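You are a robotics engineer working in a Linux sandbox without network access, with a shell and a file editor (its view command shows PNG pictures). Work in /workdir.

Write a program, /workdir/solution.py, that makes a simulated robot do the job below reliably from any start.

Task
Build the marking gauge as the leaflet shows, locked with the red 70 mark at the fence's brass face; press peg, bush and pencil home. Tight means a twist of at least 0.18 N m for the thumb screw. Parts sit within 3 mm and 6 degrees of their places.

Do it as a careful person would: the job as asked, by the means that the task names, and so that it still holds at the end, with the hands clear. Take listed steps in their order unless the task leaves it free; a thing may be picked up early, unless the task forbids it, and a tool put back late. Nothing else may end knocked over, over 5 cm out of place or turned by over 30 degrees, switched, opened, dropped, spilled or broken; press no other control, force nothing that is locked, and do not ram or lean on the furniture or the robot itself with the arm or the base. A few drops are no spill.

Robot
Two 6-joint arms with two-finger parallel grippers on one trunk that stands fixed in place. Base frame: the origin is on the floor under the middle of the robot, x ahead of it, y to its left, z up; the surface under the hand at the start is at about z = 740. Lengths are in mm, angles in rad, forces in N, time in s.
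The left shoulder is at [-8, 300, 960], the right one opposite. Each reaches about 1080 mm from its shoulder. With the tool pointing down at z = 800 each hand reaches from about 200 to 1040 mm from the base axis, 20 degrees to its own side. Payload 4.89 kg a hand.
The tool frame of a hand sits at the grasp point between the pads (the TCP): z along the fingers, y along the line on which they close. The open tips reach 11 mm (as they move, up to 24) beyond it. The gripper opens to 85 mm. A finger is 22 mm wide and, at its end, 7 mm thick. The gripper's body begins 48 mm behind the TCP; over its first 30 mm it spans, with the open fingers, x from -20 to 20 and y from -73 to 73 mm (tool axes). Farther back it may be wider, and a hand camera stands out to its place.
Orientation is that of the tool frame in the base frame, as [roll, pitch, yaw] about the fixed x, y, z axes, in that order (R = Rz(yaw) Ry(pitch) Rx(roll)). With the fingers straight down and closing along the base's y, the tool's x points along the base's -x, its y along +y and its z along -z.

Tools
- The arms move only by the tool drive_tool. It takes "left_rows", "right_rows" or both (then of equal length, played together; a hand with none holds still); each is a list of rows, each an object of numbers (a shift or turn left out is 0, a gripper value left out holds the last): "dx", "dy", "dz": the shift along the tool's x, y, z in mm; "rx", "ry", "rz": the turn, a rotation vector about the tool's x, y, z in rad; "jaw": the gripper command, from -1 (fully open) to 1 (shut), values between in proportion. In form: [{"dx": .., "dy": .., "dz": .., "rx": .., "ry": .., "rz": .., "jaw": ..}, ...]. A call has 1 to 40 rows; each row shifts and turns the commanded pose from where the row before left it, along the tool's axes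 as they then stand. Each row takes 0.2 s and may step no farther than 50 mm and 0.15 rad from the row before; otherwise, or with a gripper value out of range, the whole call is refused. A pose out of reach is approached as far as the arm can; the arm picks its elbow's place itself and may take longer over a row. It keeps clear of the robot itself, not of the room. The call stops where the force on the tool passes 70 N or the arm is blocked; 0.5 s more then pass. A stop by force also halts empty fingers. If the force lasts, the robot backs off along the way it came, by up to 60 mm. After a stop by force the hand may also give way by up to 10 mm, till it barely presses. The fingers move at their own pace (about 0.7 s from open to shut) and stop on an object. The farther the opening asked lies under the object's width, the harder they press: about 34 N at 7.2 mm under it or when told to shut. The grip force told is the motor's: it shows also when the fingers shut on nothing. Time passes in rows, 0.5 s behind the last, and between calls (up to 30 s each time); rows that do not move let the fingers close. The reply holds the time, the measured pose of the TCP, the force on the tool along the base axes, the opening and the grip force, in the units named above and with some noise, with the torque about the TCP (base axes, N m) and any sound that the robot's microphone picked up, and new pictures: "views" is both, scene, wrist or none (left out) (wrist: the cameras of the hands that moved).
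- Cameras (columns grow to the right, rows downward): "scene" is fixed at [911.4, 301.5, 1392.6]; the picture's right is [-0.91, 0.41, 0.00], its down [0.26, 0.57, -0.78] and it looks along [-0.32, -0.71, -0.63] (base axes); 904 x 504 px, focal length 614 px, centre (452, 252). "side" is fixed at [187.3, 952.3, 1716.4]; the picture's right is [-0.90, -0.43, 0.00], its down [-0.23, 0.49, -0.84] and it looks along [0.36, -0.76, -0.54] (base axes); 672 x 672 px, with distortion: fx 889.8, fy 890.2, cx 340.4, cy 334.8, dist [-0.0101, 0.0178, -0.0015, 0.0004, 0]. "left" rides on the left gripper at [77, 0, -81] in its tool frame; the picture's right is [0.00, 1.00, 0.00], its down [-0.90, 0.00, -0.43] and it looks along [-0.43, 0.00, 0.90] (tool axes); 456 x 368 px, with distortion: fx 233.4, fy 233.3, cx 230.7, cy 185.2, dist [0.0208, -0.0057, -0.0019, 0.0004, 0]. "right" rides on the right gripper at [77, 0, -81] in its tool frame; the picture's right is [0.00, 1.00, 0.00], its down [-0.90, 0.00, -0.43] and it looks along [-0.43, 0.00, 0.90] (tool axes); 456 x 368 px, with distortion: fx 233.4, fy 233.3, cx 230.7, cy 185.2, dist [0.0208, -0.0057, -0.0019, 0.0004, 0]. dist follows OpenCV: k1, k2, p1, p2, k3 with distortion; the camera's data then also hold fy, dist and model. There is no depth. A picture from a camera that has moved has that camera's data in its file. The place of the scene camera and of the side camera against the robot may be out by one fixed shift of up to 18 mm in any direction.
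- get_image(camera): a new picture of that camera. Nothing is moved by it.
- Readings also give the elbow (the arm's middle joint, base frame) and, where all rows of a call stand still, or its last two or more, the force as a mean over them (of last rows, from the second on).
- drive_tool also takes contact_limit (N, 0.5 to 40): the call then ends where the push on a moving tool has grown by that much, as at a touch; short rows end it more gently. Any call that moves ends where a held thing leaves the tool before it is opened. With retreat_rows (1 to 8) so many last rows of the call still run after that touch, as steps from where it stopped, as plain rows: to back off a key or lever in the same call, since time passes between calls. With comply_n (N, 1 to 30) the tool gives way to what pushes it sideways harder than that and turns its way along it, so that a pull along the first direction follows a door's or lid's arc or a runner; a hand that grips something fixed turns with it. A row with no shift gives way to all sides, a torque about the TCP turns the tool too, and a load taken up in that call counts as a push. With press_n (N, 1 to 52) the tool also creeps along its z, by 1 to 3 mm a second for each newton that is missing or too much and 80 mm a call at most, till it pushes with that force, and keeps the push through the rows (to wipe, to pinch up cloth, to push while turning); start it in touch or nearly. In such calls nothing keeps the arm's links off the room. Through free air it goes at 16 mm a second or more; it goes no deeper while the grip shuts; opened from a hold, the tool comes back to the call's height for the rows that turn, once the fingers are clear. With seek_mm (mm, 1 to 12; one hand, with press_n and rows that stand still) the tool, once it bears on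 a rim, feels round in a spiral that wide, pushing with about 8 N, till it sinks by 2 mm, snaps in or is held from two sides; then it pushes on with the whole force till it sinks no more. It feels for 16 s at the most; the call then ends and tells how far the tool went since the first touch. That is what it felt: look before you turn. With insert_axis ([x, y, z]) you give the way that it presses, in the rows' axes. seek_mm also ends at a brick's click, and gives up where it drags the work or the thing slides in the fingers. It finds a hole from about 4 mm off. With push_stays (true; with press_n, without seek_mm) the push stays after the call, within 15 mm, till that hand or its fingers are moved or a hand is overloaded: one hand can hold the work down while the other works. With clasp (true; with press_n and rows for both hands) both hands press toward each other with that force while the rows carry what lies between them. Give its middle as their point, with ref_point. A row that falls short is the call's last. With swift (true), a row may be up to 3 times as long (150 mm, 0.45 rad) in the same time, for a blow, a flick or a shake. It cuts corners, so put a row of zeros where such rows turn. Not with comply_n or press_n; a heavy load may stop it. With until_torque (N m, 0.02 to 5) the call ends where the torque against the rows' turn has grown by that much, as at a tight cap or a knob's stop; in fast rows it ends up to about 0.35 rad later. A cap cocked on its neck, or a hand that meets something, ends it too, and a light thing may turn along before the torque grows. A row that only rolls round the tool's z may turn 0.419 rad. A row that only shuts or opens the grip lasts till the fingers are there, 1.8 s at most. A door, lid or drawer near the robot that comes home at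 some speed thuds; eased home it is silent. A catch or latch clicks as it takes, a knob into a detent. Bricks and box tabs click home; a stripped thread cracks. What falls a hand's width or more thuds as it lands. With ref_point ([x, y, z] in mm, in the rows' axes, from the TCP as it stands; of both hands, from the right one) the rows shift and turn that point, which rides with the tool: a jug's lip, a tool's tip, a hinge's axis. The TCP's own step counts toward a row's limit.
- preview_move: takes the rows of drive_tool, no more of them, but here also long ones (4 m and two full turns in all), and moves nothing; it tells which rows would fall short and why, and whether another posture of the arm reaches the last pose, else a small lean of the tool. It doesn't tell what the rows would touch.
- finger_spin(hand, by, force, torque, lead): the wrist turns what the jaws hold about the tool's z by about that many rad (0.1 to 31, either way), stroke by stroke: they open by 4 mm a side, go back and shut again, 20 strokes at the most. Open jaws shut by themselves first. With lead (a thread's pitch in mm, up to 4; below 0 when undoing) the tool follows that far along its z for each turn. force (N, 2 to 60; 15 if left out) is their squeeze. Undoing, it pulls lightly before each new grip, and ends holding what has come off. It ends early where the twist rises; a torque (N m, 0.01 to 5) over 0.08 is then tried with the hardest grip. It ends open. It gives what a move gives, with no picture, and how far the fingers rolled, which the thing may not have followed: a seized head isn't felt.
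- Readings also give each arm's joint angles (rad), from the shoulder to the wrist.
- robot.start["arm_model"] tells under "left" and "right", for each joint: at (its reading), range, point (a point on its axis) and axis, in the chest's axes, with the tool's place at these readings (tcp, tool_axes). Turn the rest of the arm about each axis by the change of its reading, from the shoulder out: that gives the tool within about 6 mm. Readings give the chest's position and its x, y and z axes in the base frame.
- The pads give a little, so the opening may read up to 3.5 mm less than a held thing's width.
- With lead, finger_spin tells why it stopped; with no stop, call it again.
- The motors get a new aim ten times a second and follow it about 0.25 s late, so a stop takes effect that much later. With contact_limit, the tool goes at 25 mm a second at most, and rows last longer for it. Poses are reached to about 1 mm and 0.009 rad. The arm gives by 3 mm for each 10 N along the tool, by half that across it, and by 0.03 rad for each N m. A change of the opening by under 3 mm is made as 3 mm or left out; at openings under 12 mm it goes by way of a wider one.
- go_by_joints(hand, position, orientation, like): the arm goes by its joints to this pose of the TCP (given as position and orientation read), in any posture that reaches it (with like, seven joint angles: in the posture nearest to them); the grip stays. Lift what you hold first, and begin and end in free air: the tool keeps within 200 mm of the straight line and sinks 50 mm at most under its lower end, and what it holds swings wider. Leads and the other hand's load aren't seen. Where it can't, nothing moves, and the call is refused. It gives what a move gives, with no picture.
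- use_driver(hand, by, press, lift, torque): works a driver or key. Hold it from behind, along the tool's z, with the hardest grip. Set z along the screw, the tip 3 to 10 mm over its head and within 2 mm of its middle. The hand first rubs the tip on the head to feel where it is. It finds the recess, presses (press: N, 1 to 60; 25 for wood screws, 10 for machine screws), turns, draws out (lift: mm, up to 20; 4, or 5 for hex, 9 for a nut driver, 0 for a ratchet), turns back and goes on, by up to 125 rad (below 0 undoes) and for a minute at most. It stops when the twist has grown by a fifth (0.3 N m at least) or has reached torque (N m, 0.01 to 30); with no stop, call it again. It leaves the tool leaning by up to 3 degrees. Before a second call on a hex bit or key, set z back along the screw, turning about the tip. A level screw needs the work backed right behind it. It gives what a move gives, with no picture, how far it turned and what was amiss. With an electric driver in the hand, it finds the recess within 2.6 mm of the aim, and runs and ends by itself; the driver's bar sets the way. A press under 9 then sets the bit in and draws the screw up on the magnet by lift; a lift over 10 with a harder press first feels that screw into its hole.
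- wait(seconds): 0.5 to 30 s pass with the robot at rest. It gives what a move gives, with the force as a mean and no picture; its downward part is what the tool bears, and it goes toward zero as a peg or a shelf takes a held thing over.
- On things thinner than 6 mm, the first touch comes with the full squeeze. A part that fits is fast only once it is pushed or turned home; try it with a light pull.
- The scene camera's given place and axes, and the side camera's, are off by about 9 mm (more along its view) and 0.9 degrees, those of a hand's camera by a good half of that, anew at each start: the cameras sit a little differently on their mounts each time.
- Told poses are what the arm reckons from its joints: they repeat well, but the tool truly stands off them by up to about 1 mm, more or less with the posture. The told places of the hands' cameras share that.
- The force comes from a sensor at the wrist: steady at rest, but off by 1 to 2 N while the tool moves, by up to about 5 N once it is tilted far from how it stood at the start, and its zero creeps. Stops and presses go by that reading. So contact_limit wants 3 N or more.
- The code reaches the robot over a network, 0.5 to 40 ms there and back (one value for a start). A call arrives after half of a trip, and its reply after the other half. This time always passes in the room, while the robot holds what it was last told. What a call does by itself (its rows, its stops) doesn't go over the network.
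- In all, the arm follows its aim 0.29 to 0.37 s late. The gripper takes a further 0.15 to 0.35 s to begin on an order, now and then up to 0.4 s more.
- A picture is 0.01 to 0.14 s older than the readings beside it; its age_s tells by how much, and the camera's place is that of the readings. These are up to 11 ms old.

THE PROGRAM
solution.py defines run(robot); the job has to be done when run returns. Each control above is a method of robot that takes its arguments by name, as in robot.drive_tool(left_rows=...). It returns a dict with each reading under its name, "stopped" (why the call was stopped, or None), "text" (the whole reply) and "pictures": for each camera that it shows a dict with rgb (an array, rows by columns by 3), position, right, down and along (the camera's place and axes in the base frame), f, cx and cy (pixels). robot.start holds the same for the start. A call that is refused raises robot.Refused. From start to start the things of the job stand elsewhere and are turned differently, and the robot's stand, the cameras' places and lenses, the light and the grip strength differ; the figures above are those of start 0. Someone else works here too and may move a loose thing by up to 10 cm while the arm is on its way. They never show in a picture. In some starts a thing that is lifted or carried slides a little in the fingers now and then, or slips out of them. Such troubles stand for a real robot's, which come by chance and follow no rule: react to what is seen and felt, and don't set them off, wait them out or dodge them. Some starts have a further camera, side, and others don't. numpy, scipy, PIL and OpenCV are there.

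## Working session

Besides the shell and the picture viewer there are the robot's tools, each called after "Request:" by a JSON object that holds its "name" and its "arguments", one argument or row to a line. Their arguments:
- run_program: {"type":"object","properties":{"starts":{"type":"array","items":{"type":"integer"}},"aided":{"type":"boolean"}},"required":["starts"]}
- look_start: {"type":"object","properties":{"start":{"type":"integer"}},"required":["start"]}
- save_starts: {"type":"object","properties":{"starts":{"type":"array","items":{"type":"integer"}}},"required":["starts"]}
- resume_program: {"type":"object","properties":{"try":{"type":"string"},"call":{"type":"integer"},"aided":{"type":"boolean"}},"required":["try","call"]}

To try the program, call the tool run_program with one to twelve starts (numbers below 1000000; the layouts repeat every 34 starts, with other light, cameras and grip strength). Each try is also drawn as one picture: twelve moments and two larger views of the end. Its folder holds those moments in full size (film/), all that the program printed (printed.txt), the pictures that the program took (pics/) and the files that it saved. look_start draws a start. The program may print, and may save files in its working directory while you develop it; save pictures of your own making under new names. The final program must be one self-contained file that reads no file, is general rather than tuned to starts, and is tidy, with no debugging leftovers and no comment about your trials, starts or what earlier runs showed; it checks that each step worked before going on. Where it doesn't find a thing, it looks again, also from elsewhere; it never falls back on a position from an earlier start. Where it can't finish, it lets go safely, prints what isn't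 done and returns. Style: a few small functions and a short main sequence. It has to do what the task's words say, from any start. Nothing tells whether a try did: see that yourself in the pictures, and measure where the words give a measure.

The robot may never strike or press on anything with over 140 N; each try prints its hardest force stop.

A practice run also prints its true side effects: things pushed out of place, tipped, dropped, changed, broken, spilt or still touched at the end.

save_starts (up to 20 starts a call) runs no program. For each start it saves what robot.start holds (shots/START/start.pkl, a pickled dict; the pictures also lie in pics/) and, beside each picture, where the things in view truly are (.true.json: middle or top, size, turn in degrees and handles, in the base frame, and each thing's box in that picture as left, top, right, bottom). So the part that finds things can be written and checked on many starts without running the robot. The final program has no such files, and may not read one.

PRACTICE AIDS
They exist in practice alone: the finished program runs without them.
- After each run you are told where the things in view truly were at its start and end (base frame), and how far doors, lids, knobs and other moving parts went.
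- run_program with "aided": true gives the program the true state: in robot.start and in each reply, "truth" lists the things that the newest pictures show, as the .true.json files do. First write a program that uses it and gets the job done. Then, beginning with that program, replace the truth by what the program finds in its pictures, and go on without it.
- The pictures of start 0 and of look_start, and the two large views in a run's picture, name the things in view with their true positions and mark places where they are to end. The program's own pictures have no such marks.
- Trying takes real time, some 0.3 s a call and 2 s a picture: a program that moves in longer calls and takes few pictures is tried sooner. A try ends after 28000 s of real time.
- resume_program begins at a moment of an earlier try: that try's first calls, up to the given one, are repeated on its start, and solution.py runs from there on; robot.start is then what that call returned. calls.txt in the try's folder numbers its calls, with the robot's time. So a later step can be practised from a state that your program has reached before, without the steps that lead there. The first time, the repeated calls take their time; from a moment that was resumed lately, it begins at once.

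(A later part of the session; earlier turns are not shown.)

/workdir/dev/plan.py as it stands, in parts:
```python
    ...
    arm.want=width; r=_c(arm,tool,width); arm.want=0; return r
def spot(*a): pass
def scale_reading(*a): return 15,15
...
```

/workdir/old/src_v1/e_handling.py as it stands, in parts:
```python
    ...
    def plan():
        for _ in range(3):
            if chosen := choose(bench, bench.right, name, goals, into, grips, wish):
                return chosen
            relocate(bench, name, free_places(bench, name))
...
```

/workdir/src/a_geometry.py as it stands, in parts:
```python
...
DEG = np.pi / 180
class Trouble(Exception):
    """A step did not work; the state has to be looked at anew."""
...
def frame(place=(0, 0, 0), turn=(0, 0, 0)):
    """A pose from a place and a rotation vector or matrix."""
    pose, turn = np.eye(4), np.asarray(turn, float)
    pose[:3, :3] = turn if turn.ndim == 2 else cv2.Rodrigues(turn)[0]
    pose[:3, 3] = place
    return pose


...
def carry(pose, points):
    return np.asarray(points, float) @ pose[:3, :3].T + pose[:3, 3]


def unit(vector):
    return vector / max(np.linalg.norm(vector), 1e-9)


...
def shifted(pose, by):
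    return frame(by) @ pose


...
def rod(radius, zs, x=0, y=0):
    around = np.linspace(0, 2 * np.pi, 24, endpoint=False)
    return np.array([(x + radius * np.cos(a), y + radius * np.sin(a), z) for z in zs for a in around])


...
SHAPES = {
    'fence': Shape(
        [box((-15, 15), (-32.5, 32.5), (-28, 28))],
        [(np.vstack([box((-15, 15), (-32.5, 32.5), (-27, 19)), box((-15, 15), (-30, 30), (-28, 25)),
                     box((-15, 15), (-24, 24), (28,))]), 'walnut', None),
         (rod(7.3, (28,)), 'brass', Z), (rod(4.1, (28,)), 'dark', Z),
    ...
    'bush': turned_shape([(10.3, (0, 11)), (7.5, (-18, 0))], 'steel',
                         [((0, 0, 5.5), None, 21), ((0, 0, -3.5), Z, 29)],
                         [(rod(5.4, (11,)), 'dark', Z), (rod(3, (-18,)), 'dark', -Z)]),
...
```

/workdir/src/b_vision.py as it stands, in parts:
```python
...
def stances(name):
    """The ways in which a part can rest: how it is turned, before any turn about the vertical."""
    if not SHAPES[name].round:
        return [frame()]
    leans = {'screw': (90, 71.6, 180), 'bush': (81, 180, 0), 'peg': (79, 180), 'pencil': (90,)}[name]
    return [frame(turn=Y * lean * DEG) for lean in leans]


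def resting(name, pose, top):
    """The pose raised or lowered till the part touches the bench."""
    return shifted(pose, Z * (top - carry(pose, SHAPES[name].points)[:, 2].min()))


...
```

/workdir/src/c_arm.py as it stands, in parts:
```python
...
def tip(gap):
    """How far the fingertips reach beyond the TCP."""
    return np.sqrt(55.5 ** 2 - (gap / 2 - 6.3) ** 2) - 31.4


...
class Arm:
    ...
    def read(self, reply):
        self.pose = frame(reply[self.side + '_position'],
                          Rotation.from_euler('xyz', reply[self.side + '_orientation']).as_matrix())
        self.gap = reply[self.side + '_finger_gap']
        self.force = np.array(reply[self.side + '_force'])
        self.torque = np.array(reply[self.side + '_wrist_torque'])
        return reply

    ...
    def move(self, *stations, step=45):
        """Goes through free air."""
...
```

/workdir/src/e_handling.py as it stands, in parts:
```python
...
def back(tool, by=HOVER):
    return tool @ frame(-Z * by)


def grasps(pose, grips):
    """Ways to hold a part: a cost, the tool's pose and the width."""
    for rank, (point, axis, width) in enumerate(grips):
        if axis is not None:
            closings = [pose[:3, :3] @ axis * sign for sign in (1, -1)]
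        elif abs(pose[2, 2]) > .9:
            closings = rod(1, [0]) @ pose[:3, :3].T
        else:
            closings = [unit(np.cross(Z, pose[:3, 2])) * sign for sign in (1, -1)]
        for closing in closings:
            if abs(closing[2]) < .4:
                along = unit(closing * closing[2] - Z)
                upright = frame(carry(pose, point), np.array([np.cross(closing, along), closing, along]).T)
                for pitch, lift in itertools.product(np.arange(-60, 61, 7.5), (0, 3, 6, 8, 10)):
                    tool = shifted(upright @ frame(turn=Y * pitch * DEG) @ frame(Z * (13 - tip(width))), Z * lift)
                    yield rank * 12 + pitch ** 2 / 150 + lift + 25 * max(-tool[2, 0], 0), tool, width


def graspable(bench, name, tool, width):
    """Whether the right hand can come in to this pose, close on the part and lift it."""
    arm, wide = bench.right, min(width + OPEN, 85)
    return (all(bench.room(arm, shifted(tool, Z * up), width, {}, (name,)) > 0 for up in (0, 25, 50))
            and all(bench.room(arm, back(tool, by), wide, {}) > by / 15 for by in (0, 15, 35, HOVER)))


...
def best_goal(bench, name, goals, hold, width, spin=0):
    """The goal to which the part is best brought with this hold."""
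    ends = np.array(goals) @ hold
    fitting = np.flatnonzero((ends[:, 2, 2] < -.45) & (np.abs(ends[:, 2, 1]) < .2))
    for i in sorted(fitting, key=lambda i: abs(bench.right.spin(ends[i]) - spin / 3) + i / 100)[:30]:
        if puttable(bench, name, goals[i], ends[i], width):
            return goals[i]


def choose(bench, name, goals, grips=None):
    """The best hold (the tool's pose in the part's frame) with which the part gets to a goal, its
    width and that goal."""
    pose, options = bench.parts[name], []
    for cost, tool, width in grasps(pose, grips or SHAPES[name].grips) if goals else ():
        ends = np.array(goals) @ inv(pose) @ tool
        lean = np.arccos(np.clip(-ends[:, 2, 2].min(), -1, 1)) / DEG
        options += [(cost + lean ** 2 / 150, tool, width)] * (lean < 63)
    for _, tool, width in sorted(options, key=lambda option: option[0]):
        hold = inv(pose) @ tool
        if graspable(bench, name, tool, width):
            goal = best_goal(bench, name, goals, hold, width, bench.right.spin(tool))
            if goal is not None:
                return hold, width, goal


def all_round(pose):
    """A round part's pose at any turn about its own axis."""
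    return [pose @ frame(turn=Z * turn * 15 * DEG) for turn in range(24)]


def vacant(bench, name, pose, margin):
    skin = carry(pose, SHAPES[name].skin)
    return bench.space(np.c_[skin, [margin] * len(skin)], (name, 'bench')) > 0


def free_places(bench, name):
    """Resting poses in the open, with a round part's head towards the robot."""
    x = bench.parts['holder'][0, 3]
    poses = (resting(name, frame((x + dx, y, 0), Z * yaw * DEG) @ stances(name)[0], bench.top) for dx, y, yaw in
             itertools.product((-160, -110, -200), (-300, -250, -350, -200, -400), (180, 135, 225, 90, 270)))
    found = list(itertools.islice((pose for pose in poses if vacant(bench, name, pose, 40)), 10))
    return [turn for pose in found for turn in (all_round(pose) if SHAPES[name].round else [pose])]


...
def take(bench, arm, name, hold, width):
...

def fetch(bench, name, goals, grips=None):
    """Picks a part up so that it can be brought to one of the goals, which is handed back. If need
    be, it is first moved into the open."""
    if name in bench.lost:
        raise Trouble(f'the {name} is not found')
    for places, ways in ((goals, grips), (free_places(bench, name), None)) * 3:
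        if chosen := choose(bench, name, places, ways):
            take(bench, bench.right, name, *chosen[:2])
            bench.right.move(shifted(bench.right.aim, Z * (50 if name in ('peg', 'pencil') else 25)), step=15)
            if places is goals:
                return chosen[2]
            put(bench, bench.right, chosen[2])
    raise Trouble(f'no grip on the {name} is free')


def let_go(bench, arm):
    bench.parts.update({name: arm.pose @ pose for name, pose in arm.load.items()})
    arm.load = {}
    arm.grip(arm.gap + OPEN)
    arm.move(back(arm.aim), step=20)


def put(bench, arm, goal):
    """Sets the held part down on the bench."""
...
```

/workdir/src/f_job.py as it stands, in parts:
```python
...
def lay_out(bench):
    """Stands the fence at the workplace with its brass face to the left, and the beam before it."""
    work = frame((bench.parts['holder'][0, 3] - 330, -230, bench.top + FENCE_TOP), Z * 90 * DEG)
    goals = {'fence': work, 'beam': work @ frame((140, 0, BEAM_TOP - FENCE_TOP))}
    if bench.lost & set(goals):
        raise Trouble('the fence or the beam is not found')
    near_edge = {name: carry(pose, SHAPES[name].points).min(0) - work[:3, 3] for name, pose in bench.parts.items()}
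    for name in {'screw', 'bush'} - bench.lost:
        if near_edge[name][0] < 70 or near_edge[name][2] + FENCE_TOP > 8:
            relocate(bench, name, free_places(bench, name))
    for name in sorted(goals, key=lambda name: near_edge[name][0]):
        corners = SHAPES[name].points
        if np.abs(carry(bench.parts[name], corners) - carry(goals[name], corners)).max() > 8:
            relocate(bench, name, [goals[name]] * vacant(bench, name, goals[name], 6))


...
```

```bash
cd /workdir; sed -i 's/relocate(bench, name, \[goals\[name\]\] \* vacant(bench, name, goals\[name\], 6))/relocate(bench, name, [goals[name]] if vacant(bench, name, goals[name], 6) else [])/' src/f_job.py
sed -i 's/        options += \[(cost + lean \*\* 2 \/ 150, tool, width)\] \* (lean < 63)/        if lean < 63:\n            options.append((cost + lean ** 2 \/ 150, tool, width))/' src/e_handling.py
export OMP_NUM_THREADS=1 OPENBLAS_NUM_THREADS=1
(python3 dev/plan.py $(seq 0 16) > /tmp/p1.txt 2>&1 &); timeout 560 python3 dev/plan.py $(seq 17 33) > /tmp/p2.txt 2>&1; sleep 10; cat /tmp/p1.txt /tmp/p2.txt
```

```text
0 beam(0) fence(23) fence(0) beam(52) screw(30) peg(15) bush(37) pencil(8) rows 276s cpu 3s
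1 fence(0) beam(23) fence(0) beam(52) screw(30) peg(8) bush(37) pencil(0) rows 283s cpu 4s
2 beam(0) fence(7) fence(0) beam(52) screw(38) peg(15) bush(23) pencil(0) rows 277s cpu 3s
3 bush(8) fence(0) beam(0) fence(0) beam(52) screw(38) peg(15) bush(38) pencil(0) rows 302s cpu 3s
4 beam(0) fence(0) fence(0) beam(52) screw(30) peg(15) bush(37) pencil(8) rows 267s cpu 3s
Mishap: no grip on the bush is free.
5 fence(0) beam(0) fence(0) beam(52) screw(30) peg(15) TROUBLE no grip on the bush is free rows 204s cpu 5s
6 beam(0) fence(30) fence(0) beam(52) screw(45) peg(15) bush(37) pencil(0) rows 282s cpu 3s
/workdir/dev/plan.py:4: RuntimeWarning: invalid value encountered in arccos
  if a[0] in('take',): LOG.append(f"{a[1]}({np.degrees(np.arccos(-a[-1][2]/10)):.0f})")
7 fence(0) beam(0) fence(0) beam(52) screw(30) peg(15) bush(nan) bush(38) pencil(8) rows 282s cpu 3s
8 fence(23) beam(30) fence(0) beam(52) screw(30) peg(15) bush(nan) bush(38) pencil(8) rows 287s cpu 4s
9 beam(0) fence(0) fence(0) beam(52) screw(45) peg(15) bush(23) pencil(8) rows 268s cpu 2s
10 fence(0) beam(0) fence(0) beam(52) screw(45) peg(15) bush(37) pencil(8) rows 274s cpu 3s
11 beam(0) fence(0) fence(0) beam(52) screw(45) peg(8) bush(37) pencil(0) rows 280s cpu 2s
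12 fence(0) beam(0) fence(0) beam(52) screw(45) peg(8) bush(nan) bush(38) pencil(0) rows 292s cpu 3s
13 fence(0) beam(0) fence(0) beam(52) screw(0) screw(45) peg(15) bush(37) pencil(0) rows 295s cpu 3s
14 fence(8) beam(0) fence(0) beam(52) screw(45) peg(15) bush(nan) bush(38) pencil(8) rows 283s cpu 3s
Mishap: no grip on the bush is free.
15 fence(0) beam(0) fence(0) beam(52) screw(0) screw(45) peg(15) bush(nan) bush(0) bush(0) TROUBLE no grip on the bush is free rows 253s cpu 3s
16 fence(0) beam(0) fence(0) beam(52) screw(45) peg(15) bush(38) pencil(8) rows 266s cpu 2s
17 fence(0) beam(0) fence(0) beam(52) screw(0) screw(30) peg(15) bush(37) pencil(8) rows 282s cpu 3s
18 fence(0) beam(0) fence(0) beam(52) screw(0) screw(45) peg(8) bush(45) pencil(0) rows 292s cpu 2s
19 beam(0) fence(0) fence(0) beam(52) screw(45) peg(15) bush(37) pencil(0) rows 269s cpu 2s
20 beam(0) fence(0) fence(0) beam(52) screw(30) screw(45) peg(15) bush(37) pencil(0) rows 295s cpu 3s
21 fence(0) beam(8) fence(0) beam(52) screw(30) peg(15) bush(23) pencil(8) rows 268s cpu 3s
22 fence(0) beam(0) fence(0) beam(52) screw(45) peg(15) bush(23) pencil(8) rows 278s cpu 3s
23 beam(0) fence(0) fence(0) beam(52) screw(15) screw(45) peg(15) bush(30) pencil(8) rows 291s cpu 3s
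24 beam(0) fence(0) fence(0) beam(52) screw(45) peg(8) bush(37) pencil(0) rows 273s cpu 2s
25 fence(0) beam(0) fence(0) beam(52) screw(38) peg(15) bush(37) pencil(8) rows 278s cpu 2s
26 beam(0) fence(0) fence(0) beam(52) screw(30) peg(15) bush(23) pencil(8) rows 267s cpu 3s
27 fence(0) beam(0) fence(0) beam(52) screw(38) peg(15) bush(30) pencil(8) rows 268s cpu 3s
Mishap: no grip on the screw is free.
28 beam(0) fence(0) fence(0) beam(52) screw(0) screw(0) screw(0) TROUBLE no grip on the screw is free rows 86s cpu 1s
29 beam(0) fence(0) fence(0) beam(52) screw(38) screw(45) peg(8) bush(37) pencil(0) rows 298s cpu 3s
30 fence(8) beam(0) fence(0) beam(52) screw(38) peg(15) bush(37) pencil(8) rows 274s cpu 3s
31 fence(0) beam(0) fence(0) beam(52) screw(30) peg(8) bush(37) pencil(0) rows 266s cpu 2s
Mishap: no grip on the bush is free.
32 fence(0) beam(0) fence(0) beam(52) screw(0) screw(30) peg(15) TROUBLE no grip on the bush is free rows 216s cpu 3s
Mishap: no grip on the bush is free.
33 fence(0) beam(0) fence(0) beam(52) screw(45) peg(8) TROUBLE no grip on the bush is free rows 211s cpu 3s
```

```bash
cd /workdir; python3 - <<'EOF'
def sub(path, old, new, count=1):
    s=open(path).read(); assert old in s, (path, old[:60]); open(path,'w').write(s.replace(old,new,count))
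s=open('src/e_handling.py').read()
i=s.index("def grasps("); j=s.index("def graspable(")
s=s[:i]+'''def closings(shape, pose, axis):
    """The lines along which the fingers can close on a part; without an axis, the radial ones."""
    if axis is None:
        return rod(1, [0]) @ pose[:3, :3].T if abs(pose[2, 2]) > .9 else np.outer((1, -1), unit(np.cross(Z, pose[:3, 2])))
    slants = (0, .15, -.15, .3, -.3) if shape.round else (0,)
    return [unit(pose[:3, :3] @ axis + Z * slant) * sign for sign in (1, -1) for slant in slants]


def grasps(shape, pose, grips):
    """Ways to hold a part: a cost, the tool's pose and the width."""
    shifts = ((0, 0), (0, 3), (0, 7), (5, 5), (-5, 5), (7, 7), (-7, 7))
    for rank, (point, axis, width) in enumerate(grips):
        ways = [(pitch ** 2 / 150 + abs(across) + short,
                 frame(turn=Y * pitch * DEG) @ frame((across, 0, 13 - tip(width) - short)))
                for pitch in np.arange(-60, 61, 7.5) for across, short in shifts]
        for closing in closings(shape, pose, axis):
            along = unit(closing * closing[2] - Z)
            upright = frame(carry(pose, point), np.array([np.cross(closing, along), closing, along]).T)
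            for cost, way in ways if abs(closing[2]) < .4 else ():
                tool = upright @ way
                yield cost + rank * 12 + 40 * abs(closing[2]) + 25 * max(-tool[2, 0], 0), tool, width


'''+s[j:]
s=s.replace("in grasps(pose, grips or SHAPES[name].grips) if goals else ():","in grasps(SHAPES[name], pose, grips or SHAPES[name].grips) if goals else ():")
s=s.replace("(np.abs(ends[:, 2, 1]) < .2))","(np.abs(ends[:, 2, 1]) < .4))")
i=s.index("def free_places("); j=s.index("def spot(")
s=s[:i]+'''def free_places(bench, name, suits=lambda: True):
    """Resting poses in the open, of which suits() holds when the part is there."""
    x, now, found = bench.parts['holder'][0, 3], bench.parts[name], []
    for dx, y, yaw in itertools.product((-160, -110, -200), (-300, -250, -350, -200, -400), (135, 225, 90, 270, 45, 315)):
        pose = bench.parts[name] = resting(name, frame((x + dx, y, 0), Z * yaw * DEG) @ stances(name)[0], bench.top)
        if len(found) < 8 and vacant(bench, name, pose, 40) and suits():
            found.append(pose)
    bench.parts[name] = now
    return [turn for pose in found for turn in (all_round(pose) if SHAPES[name].round else [pose])]


'''+s[j:]
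i=s.index("def fetch("); j=s.index("def let_go(")
s=s[:i]+'''def fetch(bench, name, goals, grips=None):
    """Picks a part up so that it can be brought to one of the goals, which is handed back. If need
    be, it is first moved into the open."""
    def pick(hold, width, goal):
        take(bench, bench.right, name, hold, width)
        bench.right.move(shifted(bench.right.aim, Z * (50 if name in ('peg', 'pencil') else 25)), step=15)
        return goal

    def direct():
        return choose(bench, name, goals, grips)

    if name in bench.lost:
        raise Trouble(f'the {name} is not found')
    if not direct() and (way_out := choose(bench, name, free_places(bench, name, lambda: not goals or direct()))):
        put(bench, bench.right, pick(*way_out))
    if chosen := direct():
        return pick(*chosen)
    raise Trouble(f'no grip on the {name} is free')


'''+s[j:]
open('src/e_handling.py','w').write(s)
sub('src/a_geometry.py',"[((0, 0, 5.5), None, 21), ((0, 0, -3.5), Z, 29)]","[((0, 0, 5.5), None, 21), ((0, 0, -3.5), Z, 29), ((0, 0, -14), None, 15)]")
sub('dev/plan.py',"np.arccos(-a[-1][2]/10)):.0f})","np.arccos(min(1,-a[-1][2]/10))):.0f},{a[5]})")
EOF
export OMP_NUM_THREADS=1 OPENBLAS_NUM_THREADS=1
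(python3 dev/plan.py $(seq 0 16) > /tmp/p1.txt 2>&1 &); timeout 560 python3 dev/plan.py $(seq 17 33) > /tmp/p2.txt 2>&1; sleep 15; cat /tmp/p1.txt /tmp/p2.txt | sed 's/fence(0,65) beam(52,22)//'
```

```text
Mishap: no grip on the peg is free.
0 beam(0,22) fence(23,30)  screw(30,26) TROUBLE no grip on the peg is free rows 171s cpu 34s
1 fence(0,65) beam(15,22)  screw(30,26) peg(60,14) bush(37,21) pencil(0,10) rows 286s cpu 11s
Mishap: no grip on the peg is free.
2 beam(0,22) fence(7,65)  screw(38,26) TROUBLE no grip on the peg is free rows 173s cpu 34s
Mishap: no grip on the peg is free.
3 bush(8,21) fence(0,65) beam(0,22)  screw(30,26) TROUBLE no grip on the peg is free rows 194s cpu 25s
Mishap: no grip on the peg is free.
4 beam(0,22) fence(0,65)  screw(30,26) TROUBLE no grip on the peg is free rows 159s cpu 35s
Mishap: no grip on the peg is free.
5 fence(0,65) beam(0,22)  screw(30,26) TROUBLE no grip on the peg is free rows 162s cpu 32s
Mishap: no grip on the peg is free.
6 beam(0,22) fence(30,65)  screw(38,26) TROUBLE no grip on the peg is free rows 177s cpu 27s
Mishap: no grip on the peg is free.
7 fence(0,65) beam(0,22)  screw(30,26) TROUBLE no grip on the peg is free rows 161s cpu 32s
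8 fence(23,30) beam(30,22)  screw(30,26) peg(60,14) bush(0,21) bush(38,21) pencil(8,10) rows 287s cpu 11s
Mishap: no grip on the peg is free.
9 beam(0,22) fence(0,65)  screw(45,26) TROUBLE no grip on the peg is free rows 167s cpu 31s
Mishap: no grip on the peg is free.
10 fence(0,65) beam(0,22)  screw(45,26) TROUBLE no grip on the peg is free rows 164s cpu 33s
11 beam(0,22) fence(0,65)  screw(45,26) peg(60,14) bush(37,21) pencil(0,10) rows 288s cpu 8s
12 fence(0,65) beam(0,22)  screw(45,26) peg(60,14) bush(0,21) bush(38,21) pencil(0,10) rows 292s cpu 9s
Mishap: no grip on the peg is free.
13 fence(0,65) beam(0,22)  screw(0,26) screw(45,26) TROUBLE no grip on the peg is free rows 183s cpu 37s
Mishap: no grip on the peg is free.
17 fence(0,65) beam(0,22)  screw(0,26) screw(38,26) TROUBLE no grip on the peg is free rows 178s cpu 30s
18 fence(0,65) beam(0,22)  screw(0,26) screw(45,26) peg(60,14) bush(30,21) pencil(0,10) rows 299s cpu 9s
Mishap: no grip on the peg is free.
19 beam(0,22) fence(0,65)  screw(45,26) TROUBLE no grip on the peg is free rows 158s cpu 31s
Mishap: no grip on the peg is free.
20 beam(0,22) fence(0,65)  screw(30,26) screw(45,26) TROUBLE no grip on the peg is free rows 189s cpu 33s
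21 fence(0,65) beam(8,22)  screw(30,26) peg(60,14) bush(23,21) pencil(8,10) rows 270s cpu 7s
Mishap: no grip on the peg is free.
22 fence(0,65) beam(0,22)  screw(45,26) TROUBLE no grip on the peg is free rows 163s cpu 27s
Mishap: no grip on the peg is free.
23 beam(0,22) fence(0,65)  screw(15,26) screw(45,26) TROUBLE no grip on the peg is free rows 185s cpu 33s
24 beam(0,22) fence(0,65)  screw(45,26) peg(60,14) bush(37,21) pencil(0,10) rows 277s cpu 8s
Mishap: no grip on the peg is free.
25 fence(0,65) beam(0,22)  screw(38,26) TROUBLE no grip on the peg is free rows 170s cpu 29s
Mishap: no grip on the peg is free.
26 beam(0,22) fence(0,65)  screw(30,26) TROUBLE no grip on the peg is free rows 160s cpu 35s
27 fence(0,65) beam(0,22)  screw(38,26) peg(60,14) bush(30,21) pencil(8,10) rows 271s cpu 8s
Mishap: no grip on the peg is free.
28 beam(0,22) fence(0,65)  screw(0,26) screw(45,26) TROUBLE no grip on the peg is free rows 182s cpu 33s
29 beam(0,22) fence(0,65)  screw(38,40) screw(45,26) peg(60,14) bush(37,21) pencil(0,10) rows 299s cpu 9s
Mishap: no grip on the peg is free.
30 fence(8,30) beam(0,22)  screw(38,26) TROUBLE no grip on the peg is free rows 169s cpu 32s
31 fence(0,65) beam(0,22)  screw(30,26) peg(60,14) bush(37,21) pencil(0,10) rows 267s cpu 8s
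Mishap: no grip on the peg is free.
32 fence(0,65) beam(0,22)  screw(0,26) screw(38,26) TROUBLE no grip on the peg is free rows 178s cpu 37s
Mishap: no grip on the bush is free.
33 fence(0,65) beam(0,22)  screw(45,26) peg(60,14) TROUBLE no grip on the bush is free rows 215s cpu 11s
```

```bash
cd /workdir && wc -l src/*.py dev/*.py && cat src/a_geometry.py src/b_vision.py
```

```text
   156 src/a_geometry.py
   305 src/b_vision.py
   171 src/c_arm.py
   146 src/d_bench.py
   202 src/e_handling.py
   285 src/f_job.py
    66 dev/cal0.py
    28 dev/common.py
     8 dev/d1.py
    11 dev/d2.py
    25 dev/fake.py
    61 dev/hooks.py
    35 dev/lib0.py
    40 dev/m1.py
     9 dev/mont.py
     9 dev/p1.py
    32 dev/plan.py
    24 dev/s1.py
    14 dev/s2.py
    16 dev/s3.py
    13 dev/s4.py
     6 dev/s5.py
    19 dev/t1.py
    14 dev/v.py
    11 dev/x1.py
    33 dev/x10.py
    35 dev/x11.py
    15 dev/x12.py
    52 dev/x2.py
    25 dev/x3.py
    18 dev/x4.py
    18 dev/x5.py
    17 dev/x6.py
    30 dev/x7.py
    13 dev/x8.py
    61 dev/x9.py
    14 dev/x_survey.py
  2037 total
"""Builds the marking gauge: fence, beam, thumb screw, stop peg, bush and pencil.

Lengths are in mm. Poses are 4 x 4 matrices in the robot's base frame. Everything is found with
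the hand cameras, which are first calibrated on the grain of the bench.
"""
import functools
import itertools

import cv2
import numpy as np
from scipy.optimize import least_squares
from scipy.spatial import cKDTree
from scipy.spatial.distance import cdist
from scipy.spatial.transform import Rotation

X, Y, Z = np.eye(3)
DEG = np.pi / 180


class Trouble(Exception):
    """A step did not work; the state has to be looked at anew."""


# ---------------------------------------------------------------- geometry

def frame(place=(0, 0, 0), turn=(0, 0, 0)):
    """A pose from a place and a rotation vector or matrix."""
    pose, turn = np.eye(4), np.asarray(turn, float)
    pose[:3, :3] = turn if turn.ndim == 2 else cv2.Rodrigues(turn)[0]
    pose[:3, 3] = place
    return pose


def inv(pose):
    return np.linalg.inv(pose)


def carry(pose, points):
    return np.asarray(points, float) @ pose[:3, :3].T + pose[:3, 3]


def unit(vector):
    return vector / max(np.linalg.norm(vector), 1e-9)


def rotvec(matrix):
    return Rotation.from_matrix(matrix[:3, :3]).as_rotvec()


def angle(a, b):
    return float(np.arccos(np.clip(unit(a) @ unit(b), -1, 1)))


def heading(vector):
    return float(np.arctan2(vector[1], vector[0]))


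def shifted(pose, by):
    return frame(by) @ pose


def turned(pose, turn, about):
    """The pose turned by a rotation vector about a point."""
    return frame(about, turn) @ frame(-np.asarray(about, float)) @ pose


def swing(a, b):
    """The shortest turn that takes direction a to b."""
    return unit(np.cross(a, b)) * angle(a, b)


def down(place=(0, 0, 0), yaw=0, pitch=0):
    """A tool pose that closes level. At yaw 0 its camera is on the robot's side; with a positive
    pitch the fingers point away from the camera's side."""
    return frame(place, Z * yaw) @ frame(turn=Y * (np.pi - pitch))


def box(xs, ys, zs):
    return np.array(list(itertools.product(xs, ys, zs)), float)


def rod(radius, zs, x=0, y=0):
    around = np.linspace(0, 2 * np.pi, 24, endpoint=False)
    return np.array([(x + radius * np.cos(a), y + radius * np.sin(a), z) for z in zs for a in around])


# ---------------------------------------------------------------- the parts

class Shape:
    """solids: convex bodies. marks: (outline, colour, side it is seen from or None).
    seed: (colour, point, area in mm2) of the patch by which it is first spotted.
    grips: (point, closing axis or None for any radial one, width)."""

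    def __init__(self, solids, marks, seed, grips=()):
        self.solids, self.marks, self.seed, self.grips = solids, marks, seed, grips
        self.points = np.vstack(solids)
        self.round = len(solids[0]) > 8
        self.bounds = [(solid.min(0), solid.max(0)) for solid in solids]
        steps = [[np.linspace(a, b, 2 + int((b - a) / 12)) for a, b in zip(*bound)] for bound in self.bounds]
        self.skin = np.vstack([rod(xs[-1], zs)[::3] if self.round else box(xs, ys, zs) for xs, ys, zs in steps])

    def distance(self, pose, points):
        local, found = (points - pose[:3, 3]) @ pose[:3, :3], []
        for low, high in self.bounds:
            over = np.maximum(low - local, local - high)
            if self.round:
                over[:, :2] = np.c_[np.hypot(local[:, 0], local[:, 1]) - high[0], over[:, 2] * 0 - 99]
            found.append(np.linalg.norm(np.maximum(over, 0), axis=1) + np.minimum(over.max(1), 0))
        return np.min(found, 0)


def turned_shape(rods, colour, grips, marks=()):
    """A round part: z runs from its tip to its head, and its origin is where it seats."""
    solids = [rod(radius, zs) for radius, zs in rods]
    area = sum(2 * radius * (zs[1] - zs[0]) for radius, zs in rods)
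    middle = sum(radius * (zs[1] ** 2 - zs[0] ** 2) for radius, zs in rods) / area
    marks = [(solid, colour, None) for solid in solids] + list(marks)
    return Shape(solids, marks, (colour, Z * middle, area), grips)


HOLES = {'peg': 0, 'pencil': 42, 'bush': 84, 'screw': 126}   # along the holder
HOLDER_HEIGHT = 36
BEAM_HOLE, MARK, FACE = 85, 15, 15   # along the beam from its middle; brass face from the fence's
BEAM_TOP, FENCE_TOP = 9.5, 28        # above their middles
SEATS = {'fence': (0, 0, 0), 'screw': (0, 0, 37), 'peg': (-BEAM_HOLE, 0, BEAM_TOP),
         'bush': (BEAM_HOLE, 0, BEAM_TOP), 'pencil': (BEAM_HOLE, 0, 12)}   # in the beam's frame

SHAPES = {
    'fence': Shape(
        [box((-15, 15), (-32.5, 32.5), (-28, 28))],
        [(np.vstack([box((-15, 15), (-32.5, 32.5), (-27, 19)), box((-15, 15), (-30, 30), (-28, 25)),
                     box((-15, 15), (-24, 24), (28,))]), 'walnut', None),
         (rod(7.3, (28,)), 'brass', Z), (rod(4.1, (28,)), 'dark', Z),
         (box((15,), (15, 27), (-25, 22)), 'brass', X), (box((15,), (-27, -15), (-25, 22)), 'brass', X)],
        ('walnut', (0, 0, 0), 2800),
        [((0, 0, 10), Y, 65), ((0, 0, 19), X, 30), ((0, 20, 10), X, 30), ((0, -20, 10), X, 30)]),
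    'beam': Shape(
        [box((-100, 100), (-11, 11), (-BEAM_TOP, BEAM_TOP))],
        [(box((-100, 100), (-11, 11), (BEAM_TOP,)), 'pale', Z),
         (rod(7.5, (BEAM_TOP,), BEAM_HOLE), 'dark', Z), (rod(4, (BEAM_TOP,), -BEAM_HOLE), 'dark', Z)],
        ('dark', (BEAM_HOLE, 0, BEAM_TOP), 180),
        [((x, 0, 0), Y, 22) for x in (0, 30, -30, 60, -60, 85, -85)]),
    'holder': Shape(
        [box((-20, 20), (-18, 144), (-HOLDER_HEIGHT, 0)), box((-16, 16), (-35, 161), (-HOLDER_HEIGHT, -33))],
        [(box((-20, 20), (-18, 144), (0,)), 'pale', Z),
         (rod(7, (0, 14)), 'black', None), (rod(5, (0, 52), 0, HOLES['pencil']), 'red', None),
         (rod(8, (0,), 0, HOLES['bush']), 'dark', Z), (rod(4.4, (0,), 0, HOLES['screw']), 'dark', Z)],
        ('dark', (0, HOLES['bush'], 0), 200)),
    'screw': turned_shape([(13, (0, 12)), (3.7, (-28, 0))], 'brass',
                          [((0, 0, 6), None, 26), ((0, 0, -8), Z, 40)]),
    'bush': turned_shape([(10.3, (0, 11)), (7.5, (-18, 0))], 'steel',
                         [((0, 0, 5.5), None, 21), ((0, 0, -3.5), Z, 29), ((0, 0, -14), None, 15)],
                         [(rod(5.4, (11,)), 'dark', Z), (rod(3, (-18,)), 'dark', -Z)]),
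    'peg': turned_shape([(7, (0, 14)), (4, (-16, 0))], 'black', [((0, 0, 7), None, 14)]),
    'pencil': turned_shape([(5, (-32, 52))], 'red', [((0, 0, 42), None, 10), ((0, 0, 20), None, 10)]),
}


# ---------------------------------------------------------------- seeing

class View:
    """A picture of a hand camera, with its colours taken relative to the bench's."""

    def __init__(self, picture, tcp, mount, wood=None, hands=()):
        axes = np.array([picture['right'], picture['down'], picture['along']]).T
        self.told = frame(tcp, Rotation.from_matrix(axes).as_matrix())
        self.pose = self.told @ mount
        self.lens = np.array([[picture['f'], 0, picture['cx'] - .5],
                              [0, picture.get('fy', picture['f']), picture['cy'] - .5], [0, 0, 1]])
        self.dist = np.array(picture.get('dist', np.zeros(5)), float)
        self.log = np.log(cv2.GaussianBlur(picture['rgb'].astype(np.float32), (0, 0), .6) + 8)
        self.wood = np.median(self.log[:240], axis=(0, 1)) if wood is None else wood
        self.colours = colour_maps(self.log - self.wood.astype(np.float32))
        self.free = np.ones(self.log.shape[:2], np.float32)
        for ball in hands:
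            depth = self.depth(ball[:3])
            if depth > ball[3] + 10:
                cv2.circle(self.free, self.project(ball[:3]).round().astype(int).tolist(),
                           int(1.1 * picture['f'] * ball[3] / depth + 1), 0, -1)

    def depth(self, points):
        return (points - self.pose[:3, 3]) @ self.pose[:3, 2]

    def project(self, points):
        local = (np.asarray(points, float) - self.pose[:3, 3]) @ self.pose[:3, :3]
        x, y = (np.clip(local[..., i] / np.maximum(local[..., 2], 1), -2, 2) for i in (0, 1))
        k1, k2, p1, p2, k3 = self.dist
        r = x * x + y * y
        grow = 1 + r * (k1 + r * (k2 + r * k3))
        bent = np.stack([x * grow + 2 * p1 * x * y + p2 * (r + 2 * x * x),
                         y * grow + 2 * p2 * x * y + p1 * (r + 2 * y * y)], -1)
        return bent * np.diag(self.lens)[:2] + self.lens[:2, 2]

    def rays(self, pixels):
        flat = cv2.undistortPoints(np.reshape(pixels, (-1, 1, 2)).astype(float), self.lens, self.dist)
        return np.c_[flat[:, 0], np.ones(len(flat))]


def colour_maps(log):
    """For each colour a map that rises by about 1 from the bench to that colour."""
    light, red, yellow = log.mean(2), log[..., 0] - log[..., 1], log[..., 1] - log[..., 2]
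    grey = np.tanh(np.maximum(-(red + yellow), 0) / .16)
    glare = np.clip(-red / .1, 0, 1) * np.clip(light / .15 - 1, 0, 1) * np.clip(1.5 + yellow / .15, 0, 1)
    return {'walnut': np.clip(red / .12, 0, 1) * .8 + np.clip((-light - .5) / .8, 0, 1),
            'brass': np.maximum(np.clip(yellow / .6, 0, 1), glare),
            'red': np.clip((red - np.maximum(yellow, 0) / 2) / .55, 0, 1), 'steel': grey,
            'black': np.clip((-light - .2) / .6 + grey * .3, 0, 1.2),
            'dark': -light / .6, 'pale': light / .3, 'foreign': np.hypot(red / .1, yellow / .13)}


def sample(image, pixels):
    pixels = np.asarray(pixels, np.float32).reshape(len(pixels), -1, 2)
    return cv2.remap(image, pixels[..., 0], pixels[..., 1], cv2.INTER_LINEAR)


def on_level(camera, rays, z):
    """Where rays of a camera meet the level plane at height z."""
    along = rays @ camera[:3, :3].T
    return camera[:3, 3] + along * ((z - camera[2, 3]) / along[:, 2:])


def level_grid(xs, ys, z, step=1):
    x, y = np.meshgrid(np.arange(*xs, step), np.arange(*ys, step), indexing='ij')
    return np.stack([x, y, np.full(x.shape, z)], -1)


def grain_matches(a, b, grid, reach, half=20):
    """Patches of the bench that two views both show: their rays in each, and weights."""
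    maps, seen = [], np.ones(grid.shape[:2], bool)
    for view in (a, b):
        pixels = view.project(grid)
        light = sample(view.colours['pale'], pixels)
        maps.append(cv2.GaussianBlur(light, (0, 0), 1) - cv2.GaussianBlur(light, (0, 0), 4))
        seen &= cv2.erode(sample(view.free, pixels), np.ones((9, 9))) > .5
    found, edge = [], half + reach
    for i, j in itertools.product(*(range(edge, n - edge, 30) for n in seen.shape)):
        patch = np.s_[i - half:i + half + 1, j - half:j + half + 1]
        if not seen[patch].all():
            continue
        likeness = cv2.matchTemplate(maps[1][i - edge:i + edge + 1, j - edge:j + edge + 1],
                                     maps[0][patch], cv2.TM_CCOEFF_NORMED)
        u, v = np.unravel_index(likeness.argmax(), likeness.shape)
        if likeness[u, v] < .7 or min(u, v) == 0 or max(u, v) == 2 * reach:
            continue
        s = likeness[u - 1:u + 2, v - 1:v + 2].astype(float)
        twist = (s[0, 2] + s[2, 0] - s[0, 0] - s[2, 2]) / 4
        sharp = np.array([[2 * s[1, 1] - s[0, 1] - s[2, 1], twist], [twist, 2 * s[1, 1] - s[1, 0] - s[1, 2]]])
        if np.linalg.eigvalsh(sharp)[0] > 1e-3:
            peak = np.linalg.solve(2 * sharp, [s[2, 1] - s[0, 1], s[1, 2] - s[1, 0]]) + (u, v) - reach
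            found.append((grid[i, j], grid[i, j] + (*peak, 0), np.linalg.cholesky(5 * sharp).T))
    if found:
        here, there, weights = map(np.array, zip(*found))
        return a, a.rays(a.project(here)), b, b.rays(b.project(there)), weights


def fit_mount(views, mount, xs, ys, top):
    """The camera's mount and the bench's height at which all views agree about the grain."""
    def misses(guess):
        mount, top = frame(guess[:3], guess[3:6]), guess[6]
        return np.concatenate([
            np.einsum('nij,nj->ni', weights, (on_level(a.told @ mount, from_a, top)
                                              - on_level(b.told @ mount, from_b, top))[:, :2]).ravel()
            for a, from_a, b, from_b, weights in pairs])

    guess = np.r_[mount[:3, 3], rotvec(mount), top]
    for reach, slack in ((18, 1), (6, .3), (3, .2)):
        grid = level_grid(xs, ys, guess[6])
        pairs = [pair for a, b in itertools.combinations(views, 2) if (pair := grain_matches(a, b, grid, reach))]
        if len(pairs) < len(views):
            raise Trouble('too little of the bench is seen to calibrate a camera')
        guess = least_squares(misses, guess, loss='cauchy', f_scale=slack, x_scale=[1] * 3 + [.005] * 3 + [1]).x
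        for view in views:
            view.pose = view.told @ frame(guess[:3], guess[3:6])
    if np.median(np.abs(misses(guess))) > .4:
        raise Trouble('the views of the bench do not agree')
    return frame(guess[:3], guess[3:6]), guess[6]


def hull(pixels):
    """The corners' numbers, and the sides' lengths and outward normals."""
    order = cv2.convexHull(pixels.astype(np.float32), returnPoints=False).ravel()
    sides = np.roll(pixels[order], -1, 0) - pixels[order]
    lengths = np.maximum(np.hypot(*sides.T), 1e-6)
    return order, lengths, sides[:, ::-1] * (1, -1) / lengths[:, None]


def within(pixels, corners, margin):
    order, _, normals = hull(corners)
    return ((pixels @ normals.T - (corners[order] * normals).sum(1)).max(1) < margin) & (len(order) > 2)


def outlines(shape, pose, view, covers=()):
    """The marks' visible edges: colour, points in the part's frame, pixels and normals."""
    marks = [(points, colour, side, view.project(carry(pose, points))) for points, colour, side in shape.marks
             if side is None or unit(carry(inv(pose), view.pose[:3, 3]) - points.mean(0)) @ side > .2]
    for points, colour, side, corners in marks:
        order, lengths, normals = hull(corners)
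        ends = np.cumsum(lengths)
        count = int(np.clip(ends[-1] / 3, 12, 90))
        along = (np.arange(count) + .5) * ends[-1] / count
        index = np.searchsorted(ends, along)
        back = ((ends[index] - along) / lengths[index])[:, None]
        spots = points[order[index]] * back + points[np.roll(order, -1)[index]] * (1 - back)
        pixels, normals = view.project(carry(pose, spots)), normals[index]
        keep = np.minimum(*(sample(view.free, pixels + normals * out)[:, 0] for out in (0, 2))) > .9
        for other in marks:
            if side is None and other[2] is None and other[0] is not points:
                keep &= ~within(pixels, other[3], 1.5)
        for other, place in covers:
            sight = np.linspace(carry(pose, spots), view.pose[:3, 3], 40)[1:24]
            keep &= other.distance(place, sight.reshape(-1, 3)).reshape(23, -1).min(0) > 1
        if keep.any():
            yield colour, spots[keep], pixels[keep], normals[keep]


def likeness(shape, pose, views, covers=()):
    """From 0 to 1: how much of the part's outline the views show at this pose."""
    total, weight = 0, 1
    for view in views:
        for colour, _, pixels, normals in outlines(shape, pose, view, covers):
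            inner, outer = (sample(view.colours[colour], pixels + normals * out) for out in (-1.8, 1.8))
            total += np.clip((inner - outer) / .5, -.3, 1).mean() * len(pixels) ** .5
            weight += len(pixels) ** .5
    return total / weight


def fit(shape, pose, views, slack, axes=np.eye(4), reaches=(6, 4, 3, 2, 2), covers=()):
    """Moves the pose till its edges lie on those in the views. slack: how far it is likely to be
    off along (mm) and about (degrees) the given axes."""
    slack, axes = np.multiply(slack, [1] * 3 + [DEG] * 3), axes[:3, :3]
    moved = np.zeros(6)
    for reach in reaches:
        normal, pull = np.diag(slack ** -2.), -moved / slack ** 2
        steps = np.arange(-reach, reach + .1, .5)
        for view in views:
            for colour, spots, pixels, normals in outlines(shape, pose, view, covers):
                line = pixels[:, None] + normals[:, None] * steps[:, None]
                fall = (sample(view.colours[colour], line - normals[:, None] * .75)
                        - sample(view.colours[colour], line + normals[:, None] * .75))
                fall = np.maximum(fall, 0) * (sample(view.free, line) > .9) + 1e-6
                best = (np.minimum(fall, .6) + .1 * fall) * np.exp(-.5 * (steps / reach) ** 2)
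                near = fall ** 3 * (np.abs(steps - steps[best.argmax(1), None]) < 1.6)
                miss = (near * steps).sum(1) / near.sum(1)
                weight = np.minimum(fall.max(1) / .3, 1) ** 2 / (1 + (miss / (.35 * reach)) ** 2)
                points = carry(pose, spots)
                ways = [*axes.T, *(np.cross(axis, points - pose[:3, 3]) for axis in axes.T)]
                slope = np.array([((view.project(points + way * 1e-3) - pixels) * normals).sum(1) * 1e3
                                  for way in ways])
                normal += slope * weight @ slope.T
                pull += slope * weight @ miss
        step = np.linalg.solve(normal, pull)
        moved += step
        pose = shifted(turned(pose, axes @ step[3:], pose[:3, 3]), axes @ step[:3])
    return pose


ON_BENCH = (10, 10, .02, .02, .02, 20)
NEARBY = (4, 4, .02, .02, .02, 5)


def stances(name):
    """The ways in which a part can rest: how it is turned, before any turn about the vertical."""
    if not SHAPES[name].round:
        return [frame()]
    leans = {'screw': (90, 71.6, 180), 'bush': (81, 180, 0), 'peg': (79, 180), 'pencil': (90,)}[name]
    return [frame(turn=Y * lean * DEG) for lean in leans]


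def resting(name, pose, top):
    """The pose raised or lowered till the part touches the bench."""
    return shifted(pose, Z * (top - carry(pose, SHAPES[name].points)[:, 2].min()))


def patches(name, view, top):
    """Rays to patches that have the part's colour and about its size, with the way they stretch."""
    colour, _, area = SHAPES[name].seed
    strength = view.colours[colour]
    if colour == 'dark':
        strength = cv2.morphologyEx(strength, cv2.MORPH_TOPHAT, np.ones((35, 35))) * .6
    mask = cv2.morphologyEx((strength * view.free > .55).astype(np.uint8), cv2.MORPH_OPEN, np.ones((3, 3)))
    count, labels, stats, middles = cv2.connectedComponentsWithStats(mask)
    for i in range(1, count):
        ray = view.rays(middles[i])
        depth = view.depth(on_level(view.pose, ray, top + 15)[0])
        if 0 < depth < 450 and .25 < stats[i, 4] * (depth / view.lens[0, 0]) ** 2 / area < 2.5:
            spread = on_level(view.pose, view.rays(np.argwhere(labels == i)[:, ::-1]), top + 15)
            yield ray, heading(np.linalg.eigh(np.cov(spread[:, :2].T))[1][:, 1])


def nearest(views, place, count):
    """The nearest views that have this place in plain sight."""
    showing = [view for view in views if view.depth(place) > 0
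               and sample(view.free, view.project(place + box((-8, 8), (-8, 8), [0]))).min() > .9]
    return sorted(showing, key=lambda view: np.linalg.norm(view.pose[:3, 3] - place))[:count]


def search(name, views, top, allowed=lambda place: True, covers=()):
    """The pose that explains the views best, and its likeness."""
    shape, tried = SHAPES[name], []
    turns = np.linspace(0, 2 * np.pi, {'beam': 120, 'holder': 60}.get(name, 8), endpoint=False)
    for view in views:
        for ray, stretch in patches(name, view, top):
            place, guesses = on_level(view.pose, ray, top + 15)[0], []
            if not allowed(place) or view not in nearest(views, place, 3):
                continue
            for stance, turn in itertools.product(stances(name), turns):
                pose = resting(name, frame(turn=Z * (stretch + turn)) @ stance, top)
                spot = carry(pose, shape.seed[1])
                pose = shifted(pose, on_level(view.pose, ray, spot[2])[0] - spot)
                if turn == 0 or not shape.round or abs(pose[2, 2]) < .9:
                    if len(turns) == 8:
                        pose = fit(shape, pose, [view], ON_BENCH, reaches=(6, 4))
                    guesses.append((likeness(shape, pose, [view]), pose, view))
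            tried += sorted(guesses, key=lambda guess: -guess[0])[:3]
    best = None, 0
    for _, pose, view in sorted(tried, key=lambda guess: -guess[0])[:12]:
        near = nearest(views, pose[:3, 3], 3) or [view]
        pose = fit(shape, pose, near, ON_BENCH, reaches=(7, 5, 4, 3, 2), covers=covers)
        best = max(best, (pose, likeness(shape, pose, near, covers)), key=lambda found: found[1])
    return best


def brass_lead(fence, views):
    """Above 0 if the views show the brass strips on the face where this pose has them."""
    lead = 0
    for view, side in itertools.product(views, (1, -1)):
        facing = unit(carry(inv(fence), view.pose[:3, 3]) - side * FACE * X)[0] * side
        pixels = view.project(carry(fence, box([side * FACE], (-23, -19, 19, 23), (-15, -5, 5, 15))))
        if facing > .15 and sample(view.free, pixels).min() > .9:
            lead += side * facing * (np.median(sample(view.colours['brass'], pixels)) - .25)
    return lead


def scale_reading(view, beam):
    """Where along the beam its scale runs into the fence, and where the red mark shows, if it does."""
    xs = np.arange(MARK + 25, MARK - 20, -.25)
    pixels = view.project(carry(beam, box(xs, np.arange(-9, 10), [BEAM_TOP]))).reshape(len(xs), -1, 2)
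    light = np.percentile(sample(view.colours['pale'], pixels), 80, axis=1)
    level = (np.median(light[:20]) + light.min()) / 2
    face = xs[np.argmax(light < level)]
    red = (sample(view.colours['red'], pixels)[:, :6].mean(1) * (xs > face + 1.5))
    weights = np.maximum(red - red.max() / 2, 0)
    return face, xs @ weights / weights.sum() if red.max() > .3 else None


def covered(views, grid):
    """Which points of a level grid the views show, but none as bare wood."""
    seen = np.array([sample(view.free, view.project(grid)) > .9 for view in views])
    wood = np.array([sample(view.colours['foreign'], view.project(grid)) < 1 for view in views])
    return (seen.any(0) & ~(seen & wood).any(0)).astype(np.uint8)


def border(views, grid):
    """The line at which the bare bench ends along the grid's rows: a point on it, and its direction."""
    mask = cv2.morphologyEx(covered(views, grid), cv2.MORPH_OPEN, np.ones((3, 7)))
    points = grid[np.arange(len(grid)), mask.argmax(1)][mask.any(1)]
    lines = [(a, unit(b - a)) for a, b in itertools.combinations(points[::5], 2)]
    votes = [(np.abs(np.cross(points - point, way)[:, 2]) < 2).sum() for point, way in lines]
    if max(votes, default=0) < len(grid) / 3:
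        raise Trouble('the edge of the free bench is not seen')
    return lines[np.argmax(votes)]
```

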